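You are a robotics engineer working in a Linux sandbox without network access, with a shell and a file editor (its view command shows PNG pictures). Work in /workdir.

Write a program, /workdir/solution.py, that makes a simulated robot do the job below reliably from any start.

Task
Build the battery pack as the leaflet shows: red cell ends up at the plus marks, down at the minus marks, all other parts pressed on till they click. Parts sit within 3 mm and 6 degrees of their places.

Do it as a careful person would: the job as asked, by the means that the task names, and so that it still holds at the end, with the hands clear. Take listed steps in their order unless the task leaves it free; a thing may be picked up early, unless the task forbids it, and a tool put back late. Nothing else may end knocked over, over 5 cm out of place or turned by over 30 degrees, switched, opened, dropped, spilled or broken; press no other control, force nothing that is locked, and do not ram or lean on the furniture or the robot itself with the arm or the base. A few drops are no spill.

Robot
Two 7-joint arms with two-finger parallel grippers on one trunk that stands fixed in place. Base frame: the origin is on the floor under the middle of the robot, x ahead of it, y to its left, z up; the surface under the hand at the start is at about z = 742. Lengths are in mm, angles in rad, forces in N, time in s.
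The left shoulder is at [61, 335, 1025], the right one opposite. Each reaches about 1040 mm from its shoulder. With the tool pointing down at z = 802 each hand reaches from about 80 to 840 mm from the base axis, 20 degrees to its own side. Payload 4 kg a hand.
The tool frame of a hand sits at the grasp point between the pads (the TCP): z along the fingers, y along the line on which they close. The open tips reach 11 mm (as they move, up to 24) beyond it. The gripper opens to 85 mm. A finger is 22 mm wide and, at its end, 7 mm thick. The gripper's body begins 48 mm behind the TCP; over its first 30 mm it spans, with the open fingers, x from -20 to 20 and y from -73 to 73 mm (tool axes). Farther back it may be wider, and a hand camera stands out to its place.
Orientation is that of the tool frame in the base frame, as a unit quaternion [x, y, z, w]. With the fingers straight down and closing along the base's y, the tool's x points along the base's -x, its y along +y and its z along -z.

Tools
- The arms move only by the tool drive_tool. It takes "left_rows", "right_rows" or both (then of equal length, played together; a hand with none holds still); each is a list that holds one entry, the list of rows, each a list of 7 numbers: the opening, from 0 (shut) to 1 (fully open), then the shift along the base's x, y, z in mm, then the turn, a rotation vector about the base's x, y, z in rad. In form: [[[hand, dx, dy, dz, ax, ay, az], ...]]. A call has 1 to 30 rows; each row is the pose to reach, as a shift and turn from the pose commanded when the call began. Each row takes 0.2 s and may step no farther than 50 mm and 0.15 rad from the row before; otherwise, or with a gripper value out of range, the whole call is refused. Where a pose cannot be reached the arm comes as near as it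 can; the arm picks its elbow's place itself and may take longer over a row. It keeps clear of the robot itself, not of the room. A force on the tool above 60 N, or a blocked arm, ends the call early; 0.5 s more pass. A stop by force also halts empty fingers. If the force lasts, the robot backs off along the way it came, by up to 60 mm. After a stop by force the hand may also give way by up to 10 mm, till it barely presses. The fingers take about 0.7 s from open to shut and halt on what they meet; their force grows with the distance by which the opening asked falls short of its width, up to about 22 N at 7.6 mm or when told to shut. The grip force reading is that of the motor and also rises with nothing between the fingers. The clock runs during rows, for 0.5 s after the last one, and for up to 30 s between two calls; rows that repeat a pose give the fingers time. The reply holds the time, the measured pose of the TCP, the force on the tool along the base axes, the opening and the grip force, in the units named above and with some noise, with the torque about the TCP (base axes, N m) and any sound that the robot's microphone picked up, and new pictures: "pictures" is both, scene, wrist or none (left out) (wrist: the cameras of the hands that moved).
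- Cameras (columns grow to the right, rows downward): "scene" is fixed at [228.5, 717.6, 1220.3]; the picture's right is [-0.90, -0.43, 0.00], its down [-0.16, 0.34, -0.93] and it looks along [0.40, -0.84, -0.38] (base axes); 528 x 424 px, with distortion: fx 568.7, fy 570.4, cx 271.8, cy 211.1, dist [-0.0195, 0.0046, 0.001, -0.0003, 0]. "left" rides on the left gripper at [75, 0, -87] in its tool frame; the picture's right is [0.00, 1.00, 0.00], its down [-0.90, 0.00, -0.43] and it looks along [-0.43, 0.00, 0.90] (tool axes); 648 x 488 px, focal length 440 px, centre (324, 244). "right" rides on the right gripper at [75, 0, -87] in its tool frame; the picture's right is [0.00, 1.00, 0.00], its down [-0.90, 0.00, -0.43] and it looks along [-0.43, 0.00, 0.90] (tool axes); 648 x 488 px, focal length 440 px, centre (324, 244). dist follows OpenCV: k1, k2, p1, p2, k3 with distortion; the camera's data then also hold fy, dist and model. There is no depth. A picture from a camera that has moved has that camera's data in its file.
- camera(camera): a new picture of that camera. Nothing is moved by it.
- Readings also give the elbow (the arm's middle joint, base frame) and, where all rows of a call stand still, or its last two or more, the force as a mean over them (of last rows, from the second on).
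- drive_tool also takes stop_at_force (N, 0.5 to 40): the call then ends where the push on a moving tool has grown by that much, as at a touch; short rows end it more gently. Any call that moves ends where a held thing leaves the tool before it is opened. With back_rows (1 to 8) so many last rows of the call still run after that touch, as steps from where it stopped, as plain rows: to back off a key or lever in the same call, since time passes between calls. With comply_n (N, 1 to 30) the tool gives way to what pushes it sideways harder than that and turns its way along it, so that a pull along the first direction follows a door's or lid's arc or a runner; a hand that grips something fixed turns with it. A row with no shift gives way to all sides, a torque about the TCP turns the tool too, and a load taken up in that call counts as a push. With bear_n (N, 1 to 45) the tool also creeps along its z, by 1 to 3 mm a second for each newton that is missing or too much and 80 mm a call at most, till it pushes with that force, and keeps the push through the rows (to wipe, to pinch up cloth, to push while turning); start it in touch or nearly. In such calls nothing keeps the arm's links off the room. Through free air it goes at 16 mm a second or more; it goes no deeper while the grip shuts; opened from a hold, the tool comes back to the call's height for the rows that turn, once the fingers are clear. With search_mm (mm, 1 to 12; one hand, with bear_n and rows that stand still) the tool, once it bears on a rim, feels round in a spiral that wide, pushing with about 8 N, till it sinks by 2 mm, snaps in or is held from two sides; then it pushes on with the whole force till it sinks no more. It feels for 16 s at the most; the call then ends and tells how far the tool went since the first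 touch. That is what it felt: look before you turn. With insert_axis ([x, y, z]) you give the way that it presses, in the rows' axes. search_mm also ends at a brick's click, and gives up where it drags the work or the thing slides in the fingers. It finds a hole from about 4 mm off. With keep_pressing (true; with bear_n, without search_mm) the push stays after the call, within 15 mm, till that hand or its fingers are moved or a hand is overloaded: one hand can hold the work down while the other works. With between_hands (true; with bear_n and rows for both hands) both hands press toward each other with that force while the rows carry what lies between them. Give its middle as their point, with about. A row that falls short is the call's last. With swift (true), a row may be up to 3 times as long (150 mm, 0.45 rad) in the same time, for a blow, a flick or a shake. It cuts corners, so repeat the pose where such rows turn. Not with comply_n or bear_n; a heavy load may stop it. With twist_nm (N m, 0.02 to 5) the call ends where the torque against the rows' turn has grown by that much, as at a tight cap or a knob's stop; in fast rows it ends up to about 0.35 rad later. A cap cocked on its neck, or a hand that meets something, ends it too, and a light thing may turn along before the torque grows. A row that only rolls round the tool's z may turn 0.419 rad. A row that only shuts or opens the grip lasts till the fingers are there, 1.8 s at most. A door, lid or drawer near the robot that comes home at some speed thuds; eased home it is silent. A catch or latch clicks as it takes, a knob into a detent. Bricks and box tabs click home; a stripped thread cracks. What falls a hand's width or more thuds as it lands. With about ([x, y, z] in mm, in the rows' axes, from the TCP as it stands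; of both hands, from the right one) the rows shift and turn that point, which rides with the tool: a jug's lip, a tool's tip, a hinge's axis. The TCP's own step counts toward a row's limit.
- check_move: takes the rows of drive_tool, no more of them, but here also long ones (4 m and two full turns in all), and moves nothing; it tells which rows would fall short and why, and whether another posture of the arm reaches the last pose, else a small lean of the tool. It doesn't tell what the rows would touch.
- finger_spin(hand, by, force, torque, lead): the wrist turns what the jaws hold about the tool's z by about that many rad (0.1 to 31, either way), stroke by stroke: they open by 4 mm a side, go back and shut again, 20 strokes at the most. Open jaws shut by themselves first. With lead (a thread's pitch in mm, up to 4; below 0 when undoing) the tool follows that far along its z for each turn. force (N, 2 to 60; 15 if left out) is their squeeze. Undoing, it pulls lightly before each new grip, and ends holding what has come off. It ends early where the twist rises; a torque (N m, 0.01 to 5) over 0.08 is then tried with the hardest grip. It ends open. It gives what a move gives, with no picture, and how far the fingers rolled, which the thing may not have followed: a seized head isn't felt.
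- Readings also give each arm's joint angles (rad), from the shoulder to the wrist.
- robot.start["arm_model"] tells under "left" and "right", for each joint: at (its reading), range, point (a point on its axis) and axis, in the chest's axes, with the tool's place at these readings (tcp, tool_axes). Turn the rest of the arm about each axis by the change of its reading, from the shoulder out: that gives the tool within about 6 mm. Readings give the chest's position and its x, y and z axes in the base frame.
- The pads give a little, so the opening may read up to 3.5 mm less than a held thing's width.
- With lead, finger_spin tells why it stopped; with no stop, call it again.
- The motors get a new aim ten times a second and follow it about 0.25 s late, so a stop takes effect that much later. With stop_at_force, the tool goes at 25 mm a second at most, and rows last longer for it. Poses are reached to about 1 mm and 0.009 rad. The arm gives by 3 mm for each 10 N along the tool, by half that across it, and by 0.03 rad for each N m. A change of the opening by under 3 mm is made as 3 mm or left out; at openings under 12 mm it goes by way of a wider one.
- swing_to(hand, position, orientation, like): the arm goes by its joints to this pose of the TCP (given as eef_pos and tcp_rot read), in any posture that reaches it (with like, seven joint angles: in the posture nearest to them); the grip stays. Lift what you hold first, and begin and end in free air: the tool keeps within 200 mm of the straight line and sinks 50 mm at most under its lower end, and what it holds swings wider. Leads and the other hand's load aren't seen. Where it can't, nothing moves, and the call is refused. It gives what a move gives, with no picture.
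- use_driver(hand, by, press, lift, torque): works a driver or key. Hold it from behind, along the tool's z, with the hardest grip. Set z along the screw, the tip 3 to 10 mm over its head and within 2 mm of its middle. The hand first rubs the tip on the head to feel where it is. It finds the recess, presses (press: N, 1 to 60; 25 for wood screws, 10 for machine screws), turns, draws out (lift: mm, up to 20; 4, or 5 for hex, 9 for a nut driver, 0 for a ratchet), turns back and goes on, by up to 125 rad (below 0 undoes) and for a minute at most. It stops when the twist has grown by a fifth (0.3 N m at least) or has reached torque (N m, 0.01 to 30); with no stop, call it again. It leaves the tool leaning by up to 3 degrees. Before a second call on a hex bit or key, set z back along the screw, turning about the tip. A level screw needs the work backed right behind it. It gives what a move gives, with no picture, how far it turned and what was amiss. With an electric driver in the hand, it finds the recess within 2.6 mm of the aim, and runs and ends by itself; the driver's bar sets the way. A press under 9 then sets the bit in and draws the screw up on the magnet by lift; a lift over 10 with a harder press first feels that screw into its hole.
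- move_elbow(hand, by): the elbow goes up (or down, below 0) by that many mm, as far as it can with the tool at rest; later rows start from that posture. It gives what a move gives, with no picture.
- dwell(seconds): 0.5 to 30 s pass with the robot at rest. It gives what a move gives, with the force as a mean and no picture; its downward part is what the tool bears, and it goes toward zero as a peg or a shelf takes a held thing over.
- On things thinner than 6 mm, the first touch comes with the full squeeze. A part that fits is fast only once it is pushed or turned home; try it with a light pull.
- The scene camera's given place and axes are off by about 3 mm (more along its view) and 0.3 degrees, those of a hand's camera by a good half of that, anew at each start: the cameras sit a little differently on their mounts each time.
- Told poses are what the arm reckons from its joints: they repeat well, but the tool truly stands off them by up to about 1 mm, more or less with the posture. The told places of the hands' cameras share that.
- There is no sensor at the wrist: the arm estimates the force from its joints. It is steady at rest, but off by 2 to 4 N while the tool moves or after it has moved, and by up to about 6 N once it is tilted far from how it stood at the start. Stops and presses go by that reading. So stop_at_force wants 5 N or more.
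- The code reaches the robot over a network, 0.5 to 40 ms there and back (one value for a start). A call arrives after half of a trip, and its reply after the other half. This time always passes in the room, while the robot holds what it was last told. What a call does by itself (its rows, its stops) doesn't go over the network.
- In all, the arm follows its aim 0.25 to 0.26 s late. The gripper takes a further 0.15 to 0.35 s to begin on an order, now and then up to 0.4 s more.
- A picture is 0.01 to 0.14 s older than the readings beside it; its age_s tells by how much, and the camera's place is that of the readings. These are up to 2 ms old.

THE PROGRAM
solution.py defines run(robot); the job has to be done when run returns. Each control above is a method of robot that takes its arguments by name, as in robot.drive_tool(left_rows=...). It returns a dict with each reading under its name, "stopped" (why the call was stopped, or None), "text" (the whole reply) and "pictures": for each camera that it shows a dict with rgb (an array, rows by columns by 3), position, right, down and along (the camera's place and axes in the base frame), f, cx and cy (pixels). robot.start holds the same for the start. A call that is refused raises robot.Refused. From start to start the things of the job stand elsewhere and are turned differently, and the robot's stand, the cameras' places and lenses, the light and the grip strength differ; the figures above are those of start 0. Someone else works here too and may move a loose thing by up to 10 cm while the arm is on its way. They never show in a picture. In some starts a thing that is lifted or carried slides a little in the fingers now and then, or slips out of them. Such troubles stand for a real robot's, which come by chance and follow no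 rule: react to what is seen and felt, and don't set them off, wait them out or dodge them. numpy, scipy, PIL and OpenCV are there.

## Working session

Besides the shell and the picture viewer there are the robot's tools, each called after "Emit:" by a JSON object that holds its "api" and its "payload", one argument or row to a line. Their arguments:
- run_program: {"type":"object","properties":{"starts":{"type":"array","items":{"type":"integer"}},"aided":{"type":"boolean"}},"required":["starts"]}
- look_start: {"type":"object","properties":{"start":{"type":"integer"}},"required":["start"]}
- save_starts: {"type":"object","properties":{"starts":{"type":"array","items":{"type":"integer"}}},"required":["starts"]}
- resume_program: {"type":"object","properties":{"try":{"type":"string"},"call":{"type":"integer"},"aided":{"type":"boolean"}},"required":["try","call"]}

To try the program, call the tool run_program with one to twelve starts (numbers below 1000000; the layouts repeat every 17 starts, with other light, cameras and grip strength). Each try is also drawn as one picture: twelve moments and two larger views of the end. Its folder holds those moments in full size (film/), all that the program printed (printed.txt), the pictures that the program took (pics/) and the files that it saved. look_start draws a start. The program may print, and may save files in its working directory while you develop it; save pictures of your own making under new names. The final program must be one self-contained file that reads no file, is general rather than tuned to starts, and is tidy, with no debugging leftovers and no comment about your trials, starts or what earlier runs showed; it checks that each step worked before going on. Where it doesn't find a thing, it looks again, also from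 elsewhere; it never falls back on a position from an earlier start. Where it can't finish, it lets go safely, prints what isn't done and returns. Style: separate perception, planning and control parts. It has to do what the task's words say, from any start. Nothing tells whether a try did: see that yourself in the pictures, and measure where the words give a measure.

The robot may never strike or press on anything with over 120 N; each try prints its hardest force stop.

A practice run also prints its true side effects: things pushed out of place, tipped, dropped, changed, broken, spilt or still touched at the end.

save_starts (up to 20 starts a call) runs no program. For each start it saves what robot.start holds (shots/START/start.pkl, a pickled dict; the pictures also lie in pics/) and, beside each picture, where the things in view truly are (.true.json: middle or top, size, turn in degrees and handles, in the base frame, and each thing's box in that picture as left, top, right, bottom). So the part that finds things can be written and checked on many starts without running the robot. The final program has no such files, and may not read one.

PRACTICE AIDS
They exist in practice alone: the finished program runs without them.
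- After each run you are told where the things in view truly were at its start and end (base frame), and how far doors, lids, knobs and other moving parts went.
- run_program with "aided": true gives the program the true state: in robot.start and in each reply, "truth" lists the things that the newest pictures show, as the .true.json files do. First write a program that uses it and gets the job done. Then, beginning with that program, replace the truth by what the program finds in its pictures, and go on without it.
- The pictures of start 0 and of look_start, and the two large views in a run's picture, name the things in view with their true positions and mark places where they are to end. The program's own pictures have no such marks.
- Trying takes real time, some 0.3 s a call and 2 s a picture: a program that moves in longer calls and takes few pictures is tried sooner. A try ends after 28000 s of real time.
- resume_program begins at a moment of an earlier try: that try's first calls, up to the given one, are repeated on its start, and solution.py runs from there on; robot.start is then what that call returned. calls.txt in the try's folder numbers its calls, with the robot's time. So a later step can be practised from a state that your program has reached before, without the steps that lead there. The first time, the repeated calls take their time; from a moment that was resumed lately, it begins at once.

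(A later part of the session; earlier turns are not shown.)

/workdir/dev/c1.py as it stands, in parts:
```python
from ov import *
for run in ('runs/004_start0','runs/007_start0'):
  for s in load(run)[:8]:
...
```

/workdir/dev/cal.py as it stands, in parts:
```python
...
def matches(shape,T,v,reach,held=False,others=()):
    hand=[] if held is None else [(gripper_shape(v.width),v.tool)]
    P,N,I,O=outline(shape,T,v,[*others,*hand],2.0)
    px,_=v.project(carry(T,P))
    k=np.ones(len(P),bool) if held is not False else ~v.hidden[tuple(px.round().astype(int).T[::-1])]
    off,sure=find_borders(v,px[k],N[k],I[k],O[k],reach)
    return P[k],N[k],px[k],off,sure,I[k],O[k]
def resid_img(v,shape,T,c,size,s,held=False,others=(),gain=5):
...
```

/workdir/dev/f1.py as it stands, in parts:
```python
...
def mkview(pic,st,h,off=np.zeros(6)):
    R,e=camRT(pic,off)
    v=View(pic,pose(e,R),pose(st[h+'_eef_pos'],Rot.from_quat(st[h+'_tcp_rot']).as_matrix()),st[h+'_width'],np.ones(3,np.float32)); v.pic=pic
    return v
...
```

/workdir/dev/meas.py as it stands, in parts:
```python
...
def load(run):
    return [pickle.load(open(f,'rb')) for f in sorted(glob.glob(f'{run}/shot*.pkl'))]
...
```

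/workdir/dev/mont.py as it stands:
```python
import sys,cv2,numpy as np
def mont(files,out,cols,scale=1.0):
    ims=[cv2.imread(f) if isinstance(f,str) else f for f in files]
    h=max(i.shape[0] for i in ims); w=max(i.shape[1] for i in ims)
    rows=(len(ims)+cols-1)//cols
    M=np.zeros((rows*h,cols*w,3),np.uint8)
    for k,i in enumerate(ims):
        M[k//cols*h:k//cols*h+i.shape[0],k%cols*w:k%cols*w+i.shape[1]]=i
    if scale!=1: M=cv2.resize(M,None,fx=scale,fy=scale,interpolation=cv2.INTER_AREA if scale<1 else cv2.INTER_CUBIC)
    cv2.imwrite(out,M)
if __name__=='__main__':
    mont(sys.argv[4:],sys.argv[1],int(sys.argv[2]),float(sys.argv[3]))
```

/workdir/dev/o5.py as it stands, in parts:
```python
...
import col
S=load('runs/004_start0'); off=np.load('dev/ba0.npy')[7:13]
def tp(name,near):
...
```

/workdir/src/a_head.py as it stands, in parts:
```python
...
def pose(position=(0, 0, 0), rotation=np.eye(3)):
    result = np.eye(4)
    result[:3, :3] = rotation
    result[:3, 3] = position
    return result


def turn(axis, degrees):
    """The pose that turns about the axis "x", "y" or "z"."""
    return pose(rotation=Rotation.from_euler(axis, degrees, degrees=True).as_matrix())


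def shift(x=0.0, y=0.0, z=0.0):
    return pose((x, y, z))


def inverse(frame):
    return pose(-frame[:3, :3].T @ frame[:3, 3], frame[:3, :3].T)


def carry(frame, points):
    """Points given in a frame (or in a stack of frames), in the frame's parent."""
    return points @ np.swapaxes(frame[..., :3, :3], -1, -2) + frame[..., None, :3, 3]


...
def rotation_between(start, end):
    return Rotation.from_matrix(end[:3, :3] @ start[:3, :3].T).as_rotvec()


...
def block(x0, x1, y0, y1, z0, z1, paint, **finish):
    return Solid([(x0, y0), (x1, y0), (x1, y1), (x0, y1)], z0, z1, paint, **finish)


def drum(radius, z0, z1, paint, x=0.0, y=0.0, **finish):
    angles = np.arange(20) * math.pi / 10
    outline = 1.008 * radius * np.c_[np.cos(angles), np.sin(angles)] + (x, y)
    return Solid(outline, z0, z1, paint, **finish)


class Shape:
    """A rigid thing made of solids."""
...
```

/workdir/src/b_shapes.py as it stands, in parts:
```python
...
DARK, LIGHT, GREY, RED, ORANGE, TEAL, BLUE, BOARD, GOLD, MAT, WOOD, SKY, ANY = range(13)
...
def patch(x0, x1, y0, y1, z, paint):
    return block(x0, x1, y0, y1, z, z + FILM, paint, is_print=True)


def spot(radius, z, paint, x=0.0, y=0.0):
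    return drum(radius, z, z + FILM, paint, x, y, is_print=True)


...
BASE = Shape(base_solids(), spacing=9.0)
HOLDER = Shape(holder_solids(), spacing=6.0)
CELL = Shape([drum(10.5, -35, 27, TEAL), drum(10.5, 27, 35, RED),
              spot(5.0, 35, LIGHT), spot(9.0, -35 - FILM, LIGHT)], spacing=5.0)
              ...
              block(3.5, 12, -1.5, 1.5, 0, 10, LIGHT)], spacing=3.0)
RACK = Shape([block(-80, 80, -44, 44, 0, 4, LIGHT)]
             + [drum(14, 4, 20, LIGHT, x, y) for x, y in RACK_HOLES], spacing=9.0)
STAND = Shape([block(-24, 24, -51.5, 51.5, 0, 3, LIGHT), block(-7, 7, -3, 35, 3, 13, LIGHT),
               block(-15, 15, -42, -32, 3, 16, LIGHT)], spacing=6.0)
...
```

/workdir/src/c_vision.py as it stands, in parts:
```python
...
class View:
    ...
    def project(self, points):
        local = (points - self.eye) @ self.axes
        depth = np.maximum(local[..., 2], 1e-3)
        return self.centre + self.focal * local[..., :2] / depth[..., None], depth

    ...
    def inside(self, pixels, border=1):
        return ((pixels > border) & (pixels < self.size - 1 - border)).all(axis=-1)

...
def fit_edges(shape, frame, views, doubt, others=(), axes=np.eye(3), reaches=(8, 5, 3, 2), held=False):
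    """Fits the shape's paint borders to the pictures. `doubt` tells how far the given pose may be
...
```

View /workdir/dev/m1.png

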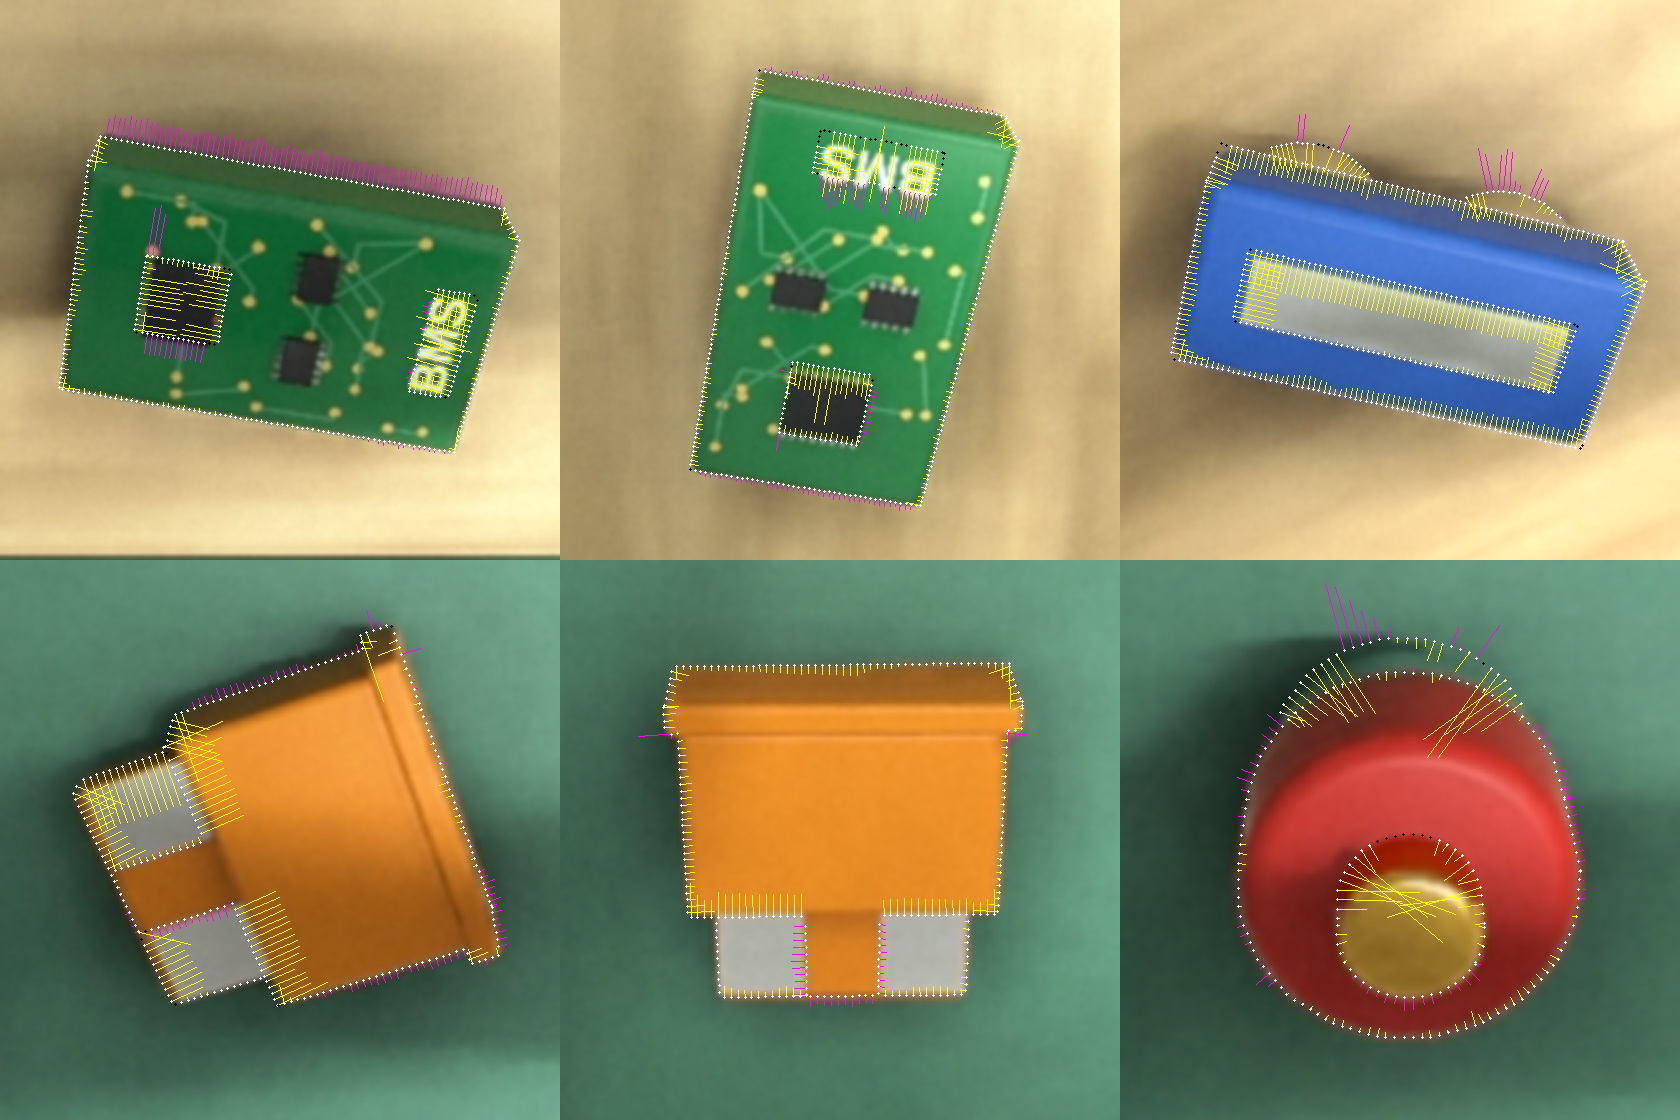

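```bash
cd /workdir && cat > dev/o6.py <<'EOF'
from cal import *
import pickle
S4=load('runs/004_start0'); S7=load('runs/007_start0'); offR=np.load('dev/ba0.npy')[7:13]
for i,s in enumerate(S7): print(i,s['tag'],s['hand'],s['state'][s['hand']+'_eef_pos'],s['state'][s['hand']+'_width'],[ (t['name'],t['centre'],t['yaw'],t['tilt']) for t in s['truth'] if np.linalg.norm(np.array(t['centre'])-s['state'][s['hand']+'_eef_pos'])<45])
mont([cv2.putText(np.ascontiguousarray(s['pic']['rgb'][...,::-1]),str(i),(10,40),0,1.4,(0,0,255),3) for i,s in enumerate(S7)][3:],'dev/m1.png',6,0.45)
EOF
python dev/o6.py
```

```text
0 cal left [540.0, -20.2, 900.2] 85.2 []
1 cal left [560.1, -39.9, 899.7] 85.2 []
2 cal left [520.0, 20.4, 880.1] 85.2 []
3 link hover right [489.5, -195.1, 837.2] 42.8 []
4 link held right [490.2, -195.1, 896.7] 22.8 [('blue cell link', [490.0, -194.0, 874.0], 97.0, 0)]
5 link left [449.7, 0.3, 1000.5] 85.2 []
6 link left [449.7, 0.1, 1000.5] 85.2 []
7 link left [449.7, 0.1, 1000.6] 85.2 []
8 link held right [449.7, -85.6, 1075.1] 22.8 [('blue cell link', [451.0, -85.0, 1052.0], 45.0, 1)]
9 cap hover right [688.0, -321.8, 836.3] 43.2 []
10 cap held right [688.0, -322.2, 896.8] 24.1 [('red terminal cap', [688.0, -322.0, 876.0], 62.0, 0)]
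11 cap left [449.7, 0.3, 1000.6] 85.2 []
12 cap left [449.7, 0.1, 1000.5] 85.2 []
13 cap left [449.7, 0.0, 1000.5] 85.2 []
14 cap held right [449.6, -84.8, 1074.7] 24.1 [('red terminal cap', [450.0, -85.0, 1054.0], -13.0, 1)]
15 module hover right [408.5, -88.0, 833.4] 49.7 []
16 module held right [407.4, -89.3, 894.3] 30.0 [('green protection module', [408.0, -89.0, 871.0], 169.0, 1)]
17 module left [449.8, 0.1, 1000.4] 85.2 []
18 module left [449.8, 0.0, 1000.4] 85.2 []
19 module left [449.8, 0.0, 1000.4] 85.2 []
20 module held right [449.8, -85.0, 1075.3] 30.0 [('green protection module', [450.0, -85.0, 1052.0], 135.0, 1)]
21 fuse hover right [616.6, -343.3, 826.2] 50.1 []
22 fuse held right [617.3, -342.1, 885.9] 28.9 [('orange blade fuse', [617.0, -343.0, 866.0], -161.0, 88)]
23 fuse left [449.8, 0.0, 1000.4] 85.2 []
24 fuse left [449.8, -0.1, 1000.4] 85.2 []
25 fuse left [449.8, -0.1, 1000.4] 85.2 []
26 fuse held right [449.8, -84.9, 1074.6] 28.9 [('orange blade fuse', [450.0, -85.0, 1055.0], 135.0, 88)]
27 holder hover right [686.9, -39.1, 830.2] 50.1 []
28 holder held right [687.3, -40.3, 889.6] 31.2 []
29 holder left [449.8, 0.0, 1000.4] 85.2 []
30 holder left [449.8, -0.1, 1000.3] 85.2 []
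```

View /workdir/dev/m1.png

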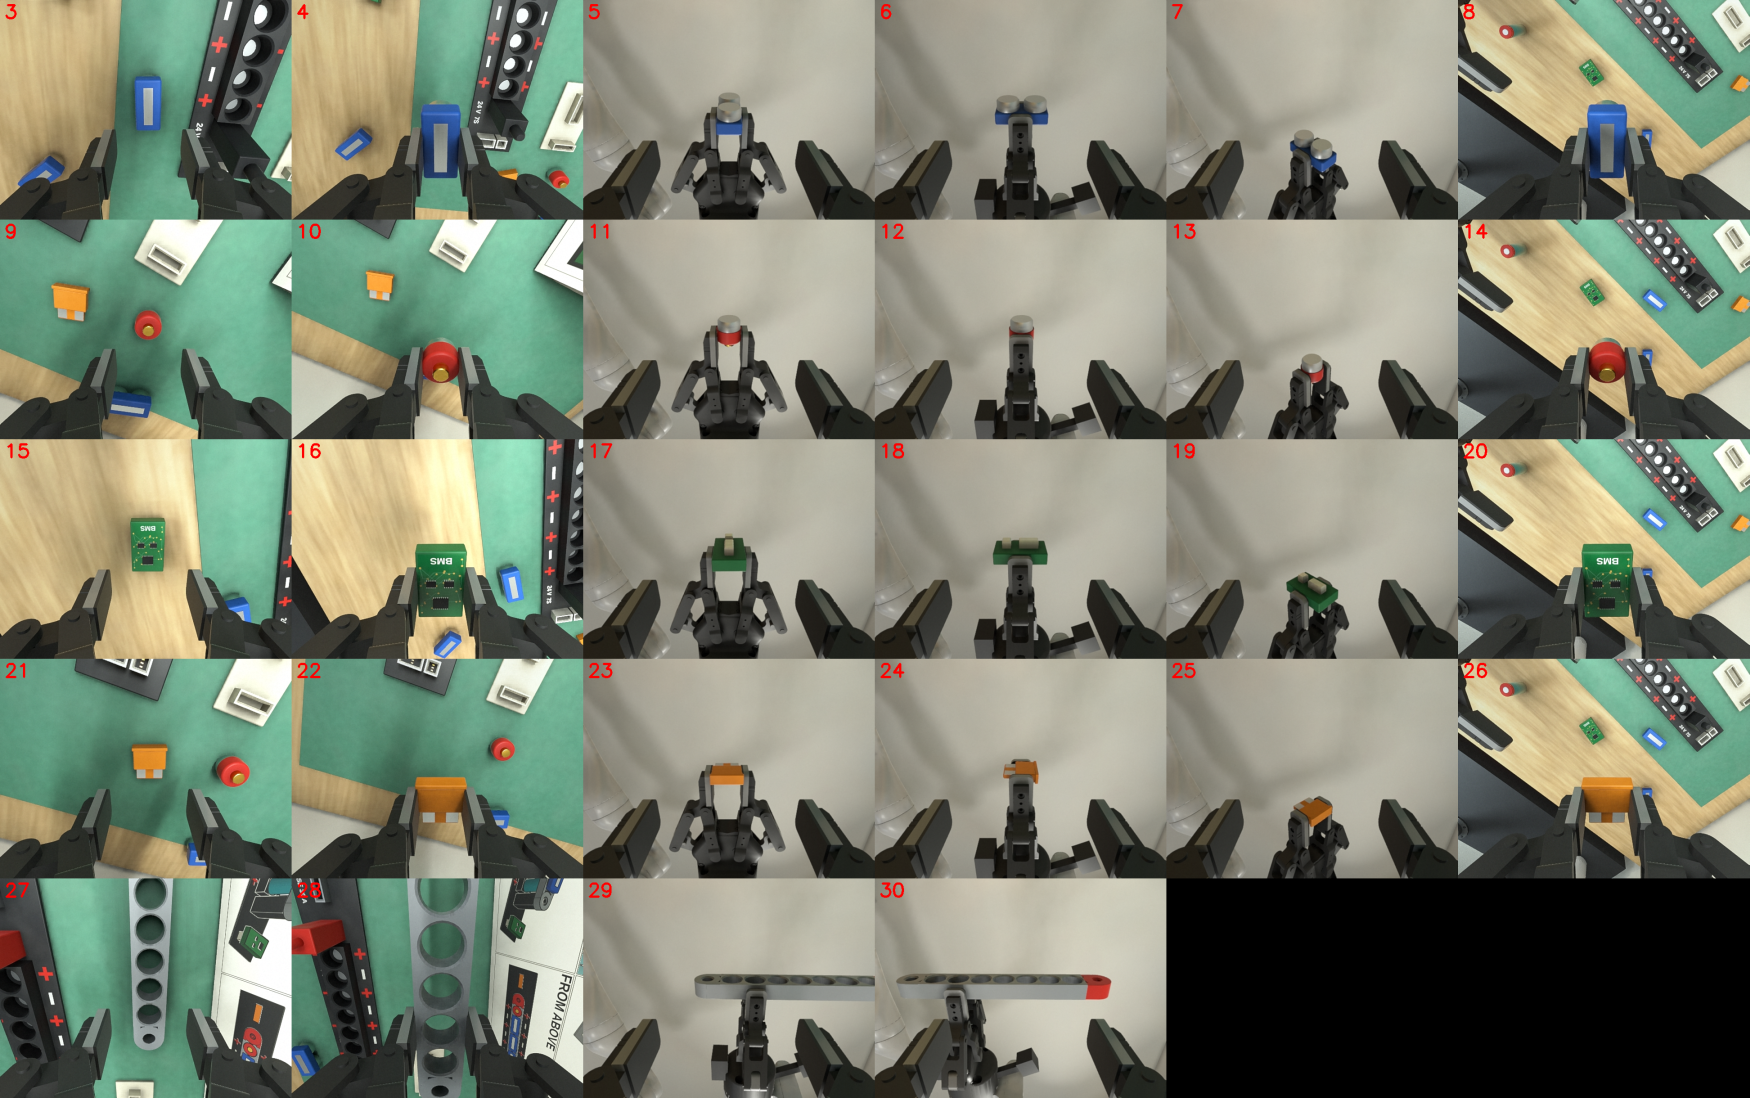

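```bash
cd /workdir && cat > dev/o7.py <<'EOF'
from cal import *
import pickle
S4=load('runs/004_start0'); S7=load('runs/007_start0'); offR=np.load('dev/ba0.npy')[7:13]
def V(s): return mkview(s['pic'],s['state'],s['hand'],offR if s['hand']=='right' else np.zeros(6))
def tool(s,h='right'): return pose(s['state'][h+'_eef_pos'],Rot.from_quat(s['state'][h+'_tcp_rot']).as_matrix())
def P(c,yaw,tilt,h): return shift(*c)@turn('z',yaw)@turn('x',tilt)@shift(0,0,-h)
def link(p): return Shape([block(-p['L'],p['L'],-p['W'],p['W'],p['z0'],23,BLUE,rounding=p['r']),patch(-p['a'],p['a'],-p['b'],p['b'],23,LIGHT),drum(p['R'],0,p['z0'],LIGHT,-13,rounding=p['r2']),drum(p['R'],0,p['z0'],LIGHT,13,rounding=p['r2'])])
def cap(p): return Shape([drum(12,p['z0'],p['z1'],RED,rounding=p['r']),drum(p['k'],p['z1'],29,GOLD,rounding=0.7),drum(p['R'],0,p['z0'],LIGHT,rounding=1)])
def module(p): return Shape([block(-15,15,-25,25,p['z0'],20,BOARD,rounding=p['r']),block(-p['w'],p['w'],p['a0'],p['a1'],0,p['z0'],LIGHT),block(-p['w'],p['w'],p['b0'],p['b1'],0,p['z0'],LIGHT),patch(-p['cx'],p['cx'],p['c0'],p['c1'],20,DARK)])
def fuse(p): return Shape([block(-p['W'],p['W'],-p['T'],p['T'],p['z0'],p['z1'],ORANGE,rounding=p['r']),block(-15.5,15.5,-5,5,p['z1'],32,ORANGE,rounding=p['r2']),block(-p['m'],p['m'],-p['t'],p['t'],0,p['z0'],ORANGE),block(-p['B'],-p['m'],-p['t'],p['t'],0,p['z0'],LIGHT),block(p['m'],p['B'],-p['t'],p['t'],0,p['z0'],LIGHT)])
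CFG={'link':(link,dict(L=25,W=11.4,z0=10,r=1,a=18.5,b=4,R=10.7,r2=1),[([S4[16]],P((382,-297,751.5),46,0,11.5)),([S7[3]],P((490,-195,753.5),97,0,11.5))],4,P((490,-194,874),97,0,11.5),(5,6,7)),
'cap':(cap,dict(z0=10,z1=23,r=1,k=5,R=10.7),[([S4[19],S7[9]],P((688,-322,756.5),62,0,14.5))],10,P((688,-322,876),62,0,14.5),(11,12,13)),
'module':(module,dict(z0=10,r=1,w=4,a0=-17,a1=1,b0=9,b1=17,cx=5,c0=8,c1=17),[([S4[14],S4[15],S7[15]],P((408,-89,750),169,0,10))],16,P((408,-89,871),169,0,10),(17,18,19)),
'fuse':(fuse,dict(W=14.5,T=4,z0=10,z1=29,r=1,r2=.8,m=3.5,t=1.5,B=12),[([S4[17],S4[18],S7[21]],P((617,-342,747),-160,88,16))],22,P((617,-343,866),-161,88,16),(23,24,25))}
w=sys.argv[1]; mk,p,rest,hi,Th,under=CFG[w]
G=[[[V(s) for s in ss],T,False,[2,2,.3,.005,.005,.05]] for ss,T in rest]
sh=mk(p)
v=V(S7[hi]); Th,_,_=fit_edges(sh,Th,[v],[2,2,1,.03,.03,.03],held=True,reaches=(10,6,3,2)); G.append([[v],Th,True,[2,2,1,.03,.03,.03]])
grip=inverse(tool(S7[hi]))@Th; print('grip',grip.round(3))
for i in under:
    v=V(S7[i]); v.tool=tool(S7[i]); v.width=S7[i]['state']['right_width']
    T,_,_=fit_edges(sh,v.tool@grip,[v],[4,4,4,.02,.02,.02],held=True,reaches=(12,8,5,3,2)); G.append([[v],T,True,[3,3,1,.02,.02,.02]])
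def cost(p):
    sh=mk(p); tot=n=0
    for vs,T,held,d in G:
        T2,_,_=fit_edges(sh,T,vs,d,held=held,reaches=(3,2))
        for v in vs:
            _,_,_,off,sure,_,_=matches(sh,T2,v,3,held); tot+=(sure*np.minimum(abs(off),1.5)).sum(); n+=sure.sum()
    return tot/n
best=cost(p); print(best)
for step in (0.5,0.25):
    for k in p:
        for sg in (1,-1):
            while True:
                q=dict(p); q[k]+=sg*step
                if q[k]<0 and k[0]=='r': break
                c=cost(q)
                if c<best-5e-4: best,p=c,q
                else: break
    print(round(best,3),p)
sh=mk(p); ims=[]
for vs,T,held,d in G:
    T2,f,_=fit_edges(sh,T,vs,d,held=held,reaches=(3,2)); print((T2[:3,3]-T[:3,3]).round(2),round(f,2))
    for v in vs:
        c=carry(T2,sh.centre[None])[0]; size=int(min(480,2.3*sh.radius*v.focal/np.linalg.norm(c-v.eye)))
        ims.append(resid_img(v,sh,T2,c,size,380/size,held,gain=3))
mont(ims,f'dev/cal_{w}.png',7)
EOF
(python dev/o7.py link; python dev/o7.py cap) > /tmp/a.txt 2>&1 & (python dev/o7.py module; python dev/o7.py fuse) > /tmp/b.txt 2>&1; wait; cat /tmp/a.txt /tmp/b.txt; python dev/mont.py dev/m1.png 1 0.75 dev/cal_link.png dev/cal_cap.png dev/cal_module.png dev/cal_fuse.png
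```

```text
grip [[ 1.0000e+00 -2.0000e-03 -3.0000e-02  8.1800e-01]
 [-2.0000e-03 -1.0000e+00 -7.0000e-03  2.0000e-02]
 [-3.0000e-02  7.0000e-03 -1.0000e+00  3.6816e+01]
 [ 0.0000e+00  0.0000e+00  0.0000e+00  1.0000e+00]]
0.5804026365322066
0.482 {'L': 24.5, 'W': 10.9, 'z0': 10, 'r': 1, 'a': 18.5, 'b': 4, 'R': 10.7, 'r2': 1}
0.472 {'L': 24.5, 'W': 10.9, 'z0': 10, 'r': 1.25, 'a': 18.25, 'b': 4, 'R': 10.7, 'r2': 1}
[-0.62  0.98 -0.18] 0.89
[-0.24  1.43 -0.03] 0.87
[-0.04  1.63  2.28] 0.92
[ 0.07  1.21 -0.56] 0.48
[-0.12  2.24 -1.07] 0.4
[-0.15  1.26 -0.76] 0.66
grip [[ 5.3300e-01  8.4500e-01 -3.0000e-02  1.2220e+00]
 [ 8.4600e-01 -5.3400e-01 -8.0000e-03  2.6100e-01]
 [-2.3000e-02 -2.1000e-02 -1.0000e+00  3.6422e+01]
 [ 0.0000e+00  0.0000e+00  0.0000e+00  1.0000e+00]]
0.6668916666429336
0.589 {'z0': 9.5, 'z1': 22.5, 'r': 0.5, 'k': 5, 'R': 10.7}
0.5 {'z0': 9.5, 'z1': 21.5, 'r': 0.25, 'k': 4.75, 'R': 10.7}
[-0.16  1.13 -0.35] 0.82
[ 0.42 -0.67  0.26] 0.75
[-0.01 -0.31  0.55] 0.63
[-0.05  0.29  0.32] 0.52
[-0.1   0.33  0.2 ] 0.65
grip [[-2.0000e-03 -1.0000e+00  1.6000e-02  5.4500e-01]
 [-1.0000e+00  2.0000e-03  3.0000e-03  1.8900e-01]
 [-3.0000e-03 -1.6000e-02 -1.0000e+00  3.4303e+01]
 [ 0.0000e+00  0.0000e+00  0.0000e+00  1.0000e+00]]
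0.5284553432771517
0.428 {'z0': 8.5, 'r': 1, 'w': 4, 'a0': -17, 'a1': 1, 'b0': 9, 'b1': 17, 'cx': 5, 'c0': 8.5, 'c1': 17}
0.392 {'z0': 8.25, 'r': 1.25, 'w': 4, 'a0': -17.25, 'a1': 1, 'b0': 9, 'b1': 17.25, 'cx': 5, 'c0': 8.5, 'c1': 16.75}
[-0.27  0.11 -0.8 ] 0.93
[-0.23 -0.57 -0.4 ] 0.96
[-0.01 -1.04  1.12] 0.78
[0.05 0.39 1.56] 0.8
[-0.04 -0.2   1.3 ] 0.68
grip [[ 1.0000e-03 -2.1000e-02  1.0000e+00 -1.6168e+01]
 [-1.0000e+00 -6.0000e-03  1.0000e-03 -8.3000e-02]
 [ 6.0000e-03 -1.0000e+00 -2.1000e-02  2.1309e+01]
 [ 0.0000e+00  0.0000e+00  0.0000e+00  1.0000e+00]]
0.47217051972562196
0.437 {'W': 14.5, 'T': 4, 'z0': 10.5, 'z1': 29, 'r': 0.5, 'r2': 0.8, 'm': 3.5, 't': 1.5, 'B': 12}
0.408 {'W': 14.25, 'T': 4, 'z0': 10.5, 'z1': 29, 'r': 0.5, 'r2': 0.8, 'm': 3.75, 't': 1.5, 'B': 12}
[ 0.34  0.75 -0.41] 0.91
[-0.04 -0.09  0.06] 0.94
[-0.13 -0.32  0.04] 0.81
[-0.09 -0.04 -0.04] 0.71
[-0.1   0.07 -0.1 ] 0.76
```

View /workdir/dev/m1.png

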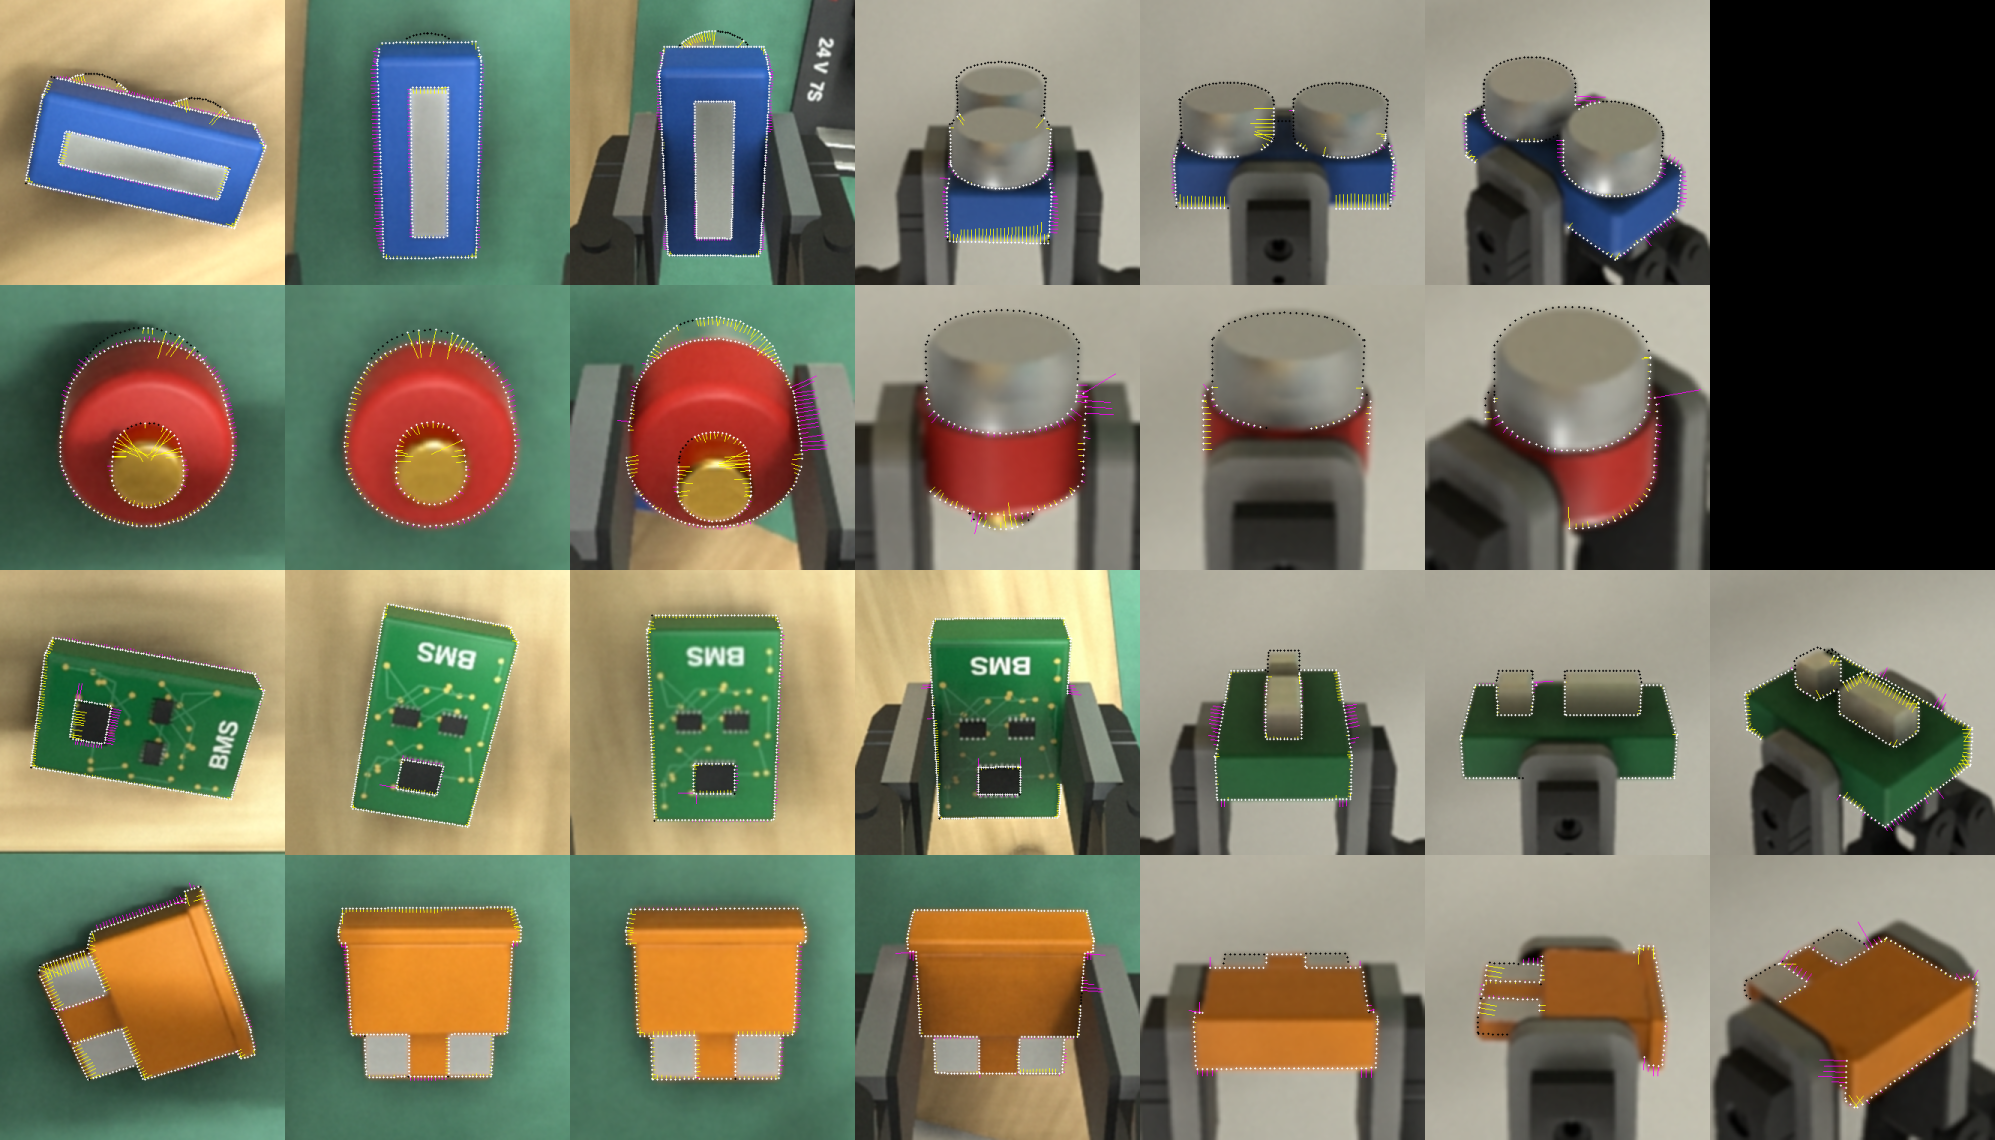

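```bash
cd /workdir && python - <<'EOF'
p='src/b_shapes.py'; s=open(p).read()
a=s.index('LINK = '); b=s.index('RACK = Shape')
s=s[:a]+'''LINK = Shape([block(-25, 25, -11.3, 11.3, 10, 22, BLUE, rounding=1.2), block(-18.2, 18.2, -4, 4, 22, 23, LIGHT),
              drum(10.7, 0, 10, ANY, -13), drum(10.7, 0, 10, ANY, 13)], spacing=3.5)
CAP = Shape([drum(12, 10, 22, RED, rounding=0.6), drum(10.7, 0, 10, ANY), drum(4.8, 22, 27.5, ANY),
             drum(4.8, 27.5, 29, GOLD, rounding=0.5)], spacing=3.0)
MODULE = Shape([block(-15, 15, -25, 25, 8, 20, BOARD, rounding=1.2), block(-4, 4, -17.2, 1, 0, 8, LIGHT),
                block(-4, 4, 9, 17.2, 0, 8, LIGHT), patch(-7, 7, -21.3, -17, 20, LIGHT),
                patch(-5, 5, 8.5, 16.8, 20, DARK), patch(-9.5, -3.5, -4.5, -0.5, 20, DARK),
                patch(1.8, 7.8, -4.5, -0.5, 20, DARK)], spacing=3.0)
FUSE = Shape([block(-14.4, 14.4, -4, 4, 10.5, 29, ORANGE, rounding=0.6),
              block(-15.5, 15.5, -5, 5, 29, 32, ORANGE, rounding=0.8), block(-3.7, 3.7, -1.5, 1.5, 0, 10.5, ORANGE),
              block(-12, -3.7, -1.5, 1.5, 0, 10.5, LIGHT), block(3.7, 12, -1.5, 1.5, 0, 10.5, LIGHT)], spacing=3.0)
'''+s[b:]
open(p,'w').write(s)
EOF
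cat > dev/o8.py <<'EOF'
from cal import *
S4=load('runs/004_start0'); S7=load('runs/007_start0'); S9=load('runs/009_start0'); offR=np.load('dev/ba0.npy')[7:13]
def V(s): return mkview(s['pic'],s['state'],s['hand'],offR if s['hand']=='right' else np.zeros(6))
def P(c,yaw,tilt,h): return shift(*c)@turn('z',yaw)@turn('x',tilt)@shift(0,0,-h)
ims=[]
def do(sh,T,s,d,held=False,size=None,c=None,W=620):
    v=V(s); T2,f,n=fit_edges(sh,T,[v],d,held=held); print((T2[:3,3]).round(2),rotation_between(T,T2).round(3),round(f,2))
    c=carry(T2,(sh.centre if c is None else np.array(c,float))[None])[0]; size=size or int(min(480,2.3*sh.radius*v.focal/np.linalg.norm(c-v.eye)))
    ims.append(resid_img(v,sh,T2,c,size,W/size,held,gain=3)); return T2
d=[2,2,.3,.005,.005,.05]
do(HOLDER,P((688,10,751),-89,0,9),S4[21],d,size=300,c=(-70,0,18))
do(HOLDER,P((688,10,751),-89,0,9),S7[27],d,size=300,c=(50,0,18))
do(RACK,P((573,191,752),0,0,10),S4[22],d)
do(STAND,P((673,-227,750),0,0,8),S4[20],d)
v=V(S9[0]); do(CELL,shift(*v.tool[:3,3])@shift(0,0,-34.5),S9[0],[2,2,1,.02,.02,.001],held=True,size=250)
do(BASE,P((568.7,-109.7,742),-89.15,0,0),S9[0],d,size=480)
mont(ims,'dev/m1.png',3)
EOF
python dev/o8.py
```

```text
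[687.32  10.28 741.94] [-0.001 -0.001 -0.008] 0.7
[687.43  11.48 741.79] [ 0.003  0.    -0.005] 0.82
[573.28 192.54 741.95] [ 0.     0.001 -0.003] 0.58
[ 674.1  -226.75  741.97] [ 0.    -0.    -0.002] 0.55
[567.73 -30.16 805.95] [ 0.026  0.002 -0.   ] 0.58
[ 569.18 -109.4   742.9 ] [0.01  0.001 0.002] 0.76
```

View /workdir/dev/m1.png

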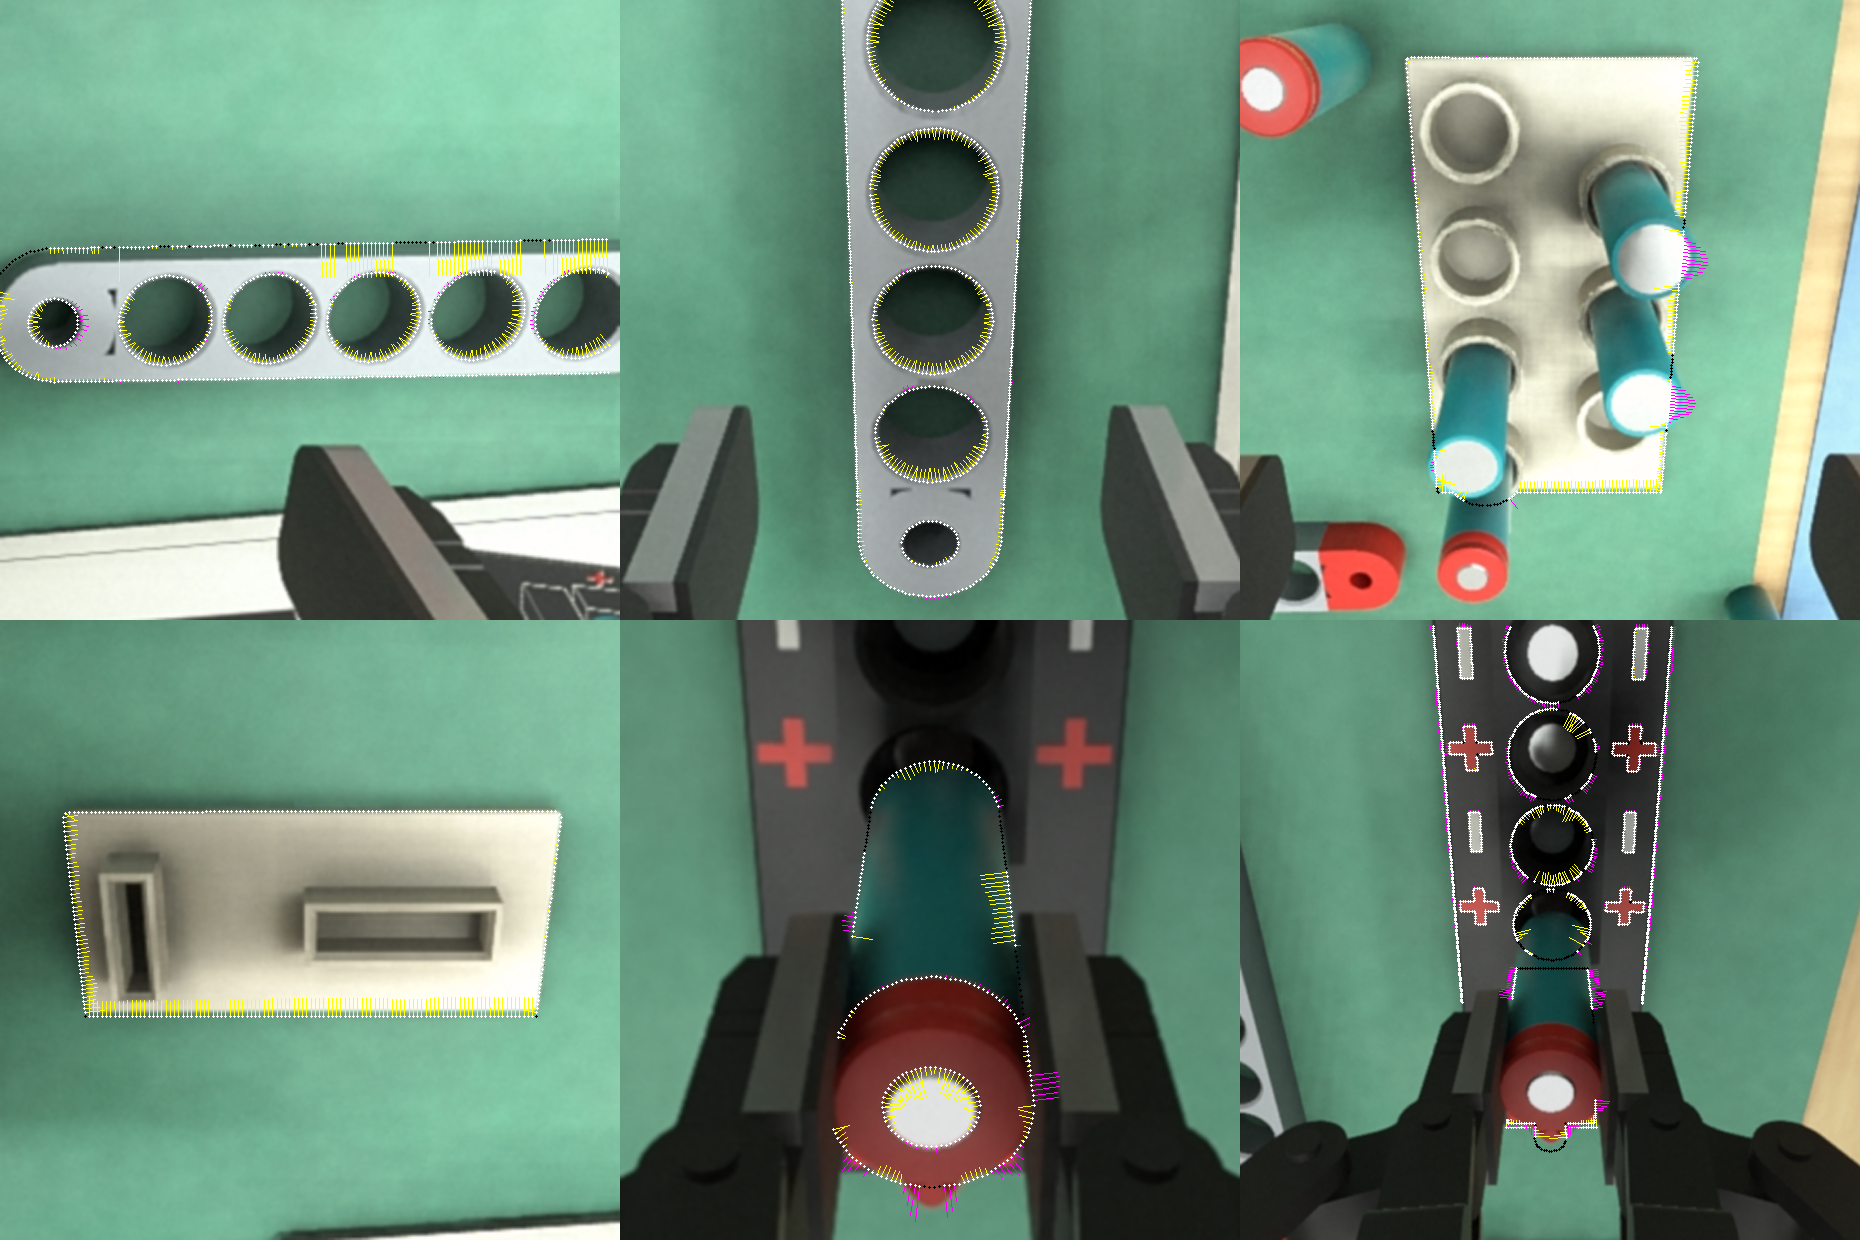

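```bash
cd /workdir && cat > dev/o9.py <<'EOF'
from cal import *
S4=load('runs/004_start0'); S7=load('runs/007_start0'); S9=load('runs/009_start0'); offR=np.load('dev/ba0.npy')[7:13]
def V(s): return mkview(s['pic'],s['state'],s['hand'],offR if s['hand']=='right' else np.zeros(6))
def mk(p): return Shape([drum(10.5,-35,p['z0'],TEAL,rounding=p['r']),drum(10.5,p['z0'],p['z1'],RED,rounding=p['r2']),drum(p['k'],p['z1'],35,LIGHT),spot(p['b'],-35-FILM,LIGHT)])
p=dict(z0=27,z1=34,r=.3,r2=.3,k=4.75,b=9)
G=[]
for c,tilt in (((494,126,777),0),((371,68,775),0),((533,215,781),180),((573,215,781),180),((593,167,781),180),((633,167,781),0)):
    T=shift(*c)@turn('x',tilt)
    for s in S4+S7[:4]:
        v=V(s); px,d=v.project(np.array([c],float)+[[0,0,35],[0,0,-35]])
        if v.inside(px,15).all() and d.max()<260 and not v.hidden[tuple(px.round().astype(int).T[::-1])].any():
            d_=[2,2,.3,.002,.002,.001]; T2,f,_=fit_edges(mk(p),T,[v],d_); G.append([[v],T2,False,d_])
for s in S9[1:2]:
    v=V(s); d_=[2,2,.5,.005,.005,.001]; T2,f,_=fit_edges(mk(p),shift(*v.tool[:3,3])@shift(0,0,-34.5),[v],d_,held=True); G.append([[v],T2,True,d_])
print(len(G))
def cost(p):
    sh=mk(p); tot=n=0
    for vs,T,held,d in G:
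        T2,_,_=fit_edges(sh,T,vs,d,held=held,reaches=(3,2))
        for v in vs:
            _,_,_,off,sure,_,_=matches(sh,T2,v,3,held); tot+=(sure*np.minimum(abs(off),1.5)).sum(); n+=sure.sum()
    return tot/n
best=cost(p); print(best)
for step in (0.5,0.25):
    for k in p:
        for sg in (1,-1):
            while True:
                q=dict(p); q[k]+=sg*step
                if q[k]<0 and k[0]=='r': break
                c=cost(q)
                if c<best-5e-4: best,p=c,q
                else: break
    print(round(best,3),p)
sh=mk(p); ims=[]
for vs,T,held,d in G:
    T2,f,_=fit_edges(sh,T,vs,d,held=held,reaches=(3,2)); print((T2[:3,3]).round(2),round(f,2))
    for v in vs:
        c=carry(T2,np.array([[0,0,10.]]))[0]; size=int(min(480,1.8*sh.radius*v.focal/np.linalg.norm(c-v.eye)))
        ims.append(resid_img(v,sh,T2,c,size,380/size,held,gain=3))
mont(ims,f'dev/m1.png',5)
EOF
python dev/o9.py
```

```text
3
0.6800239572188677
0.445 {'z0': 25.5, 'z1': 34, 'r': 1.3, 'r2': 0.3, 'k': 4.25, 'b': 8.5}
0.413 {'z0': 25.25, 'z1': 34, 'r': 1.3, 'r2': 0.3, 'k': 4.25, 'b': 8.75}
[493.87 127.02 776.98] 0.94
[532.57 215.83 780.94] 0.69
[569.54 -83.22 806.58] 0.73
```

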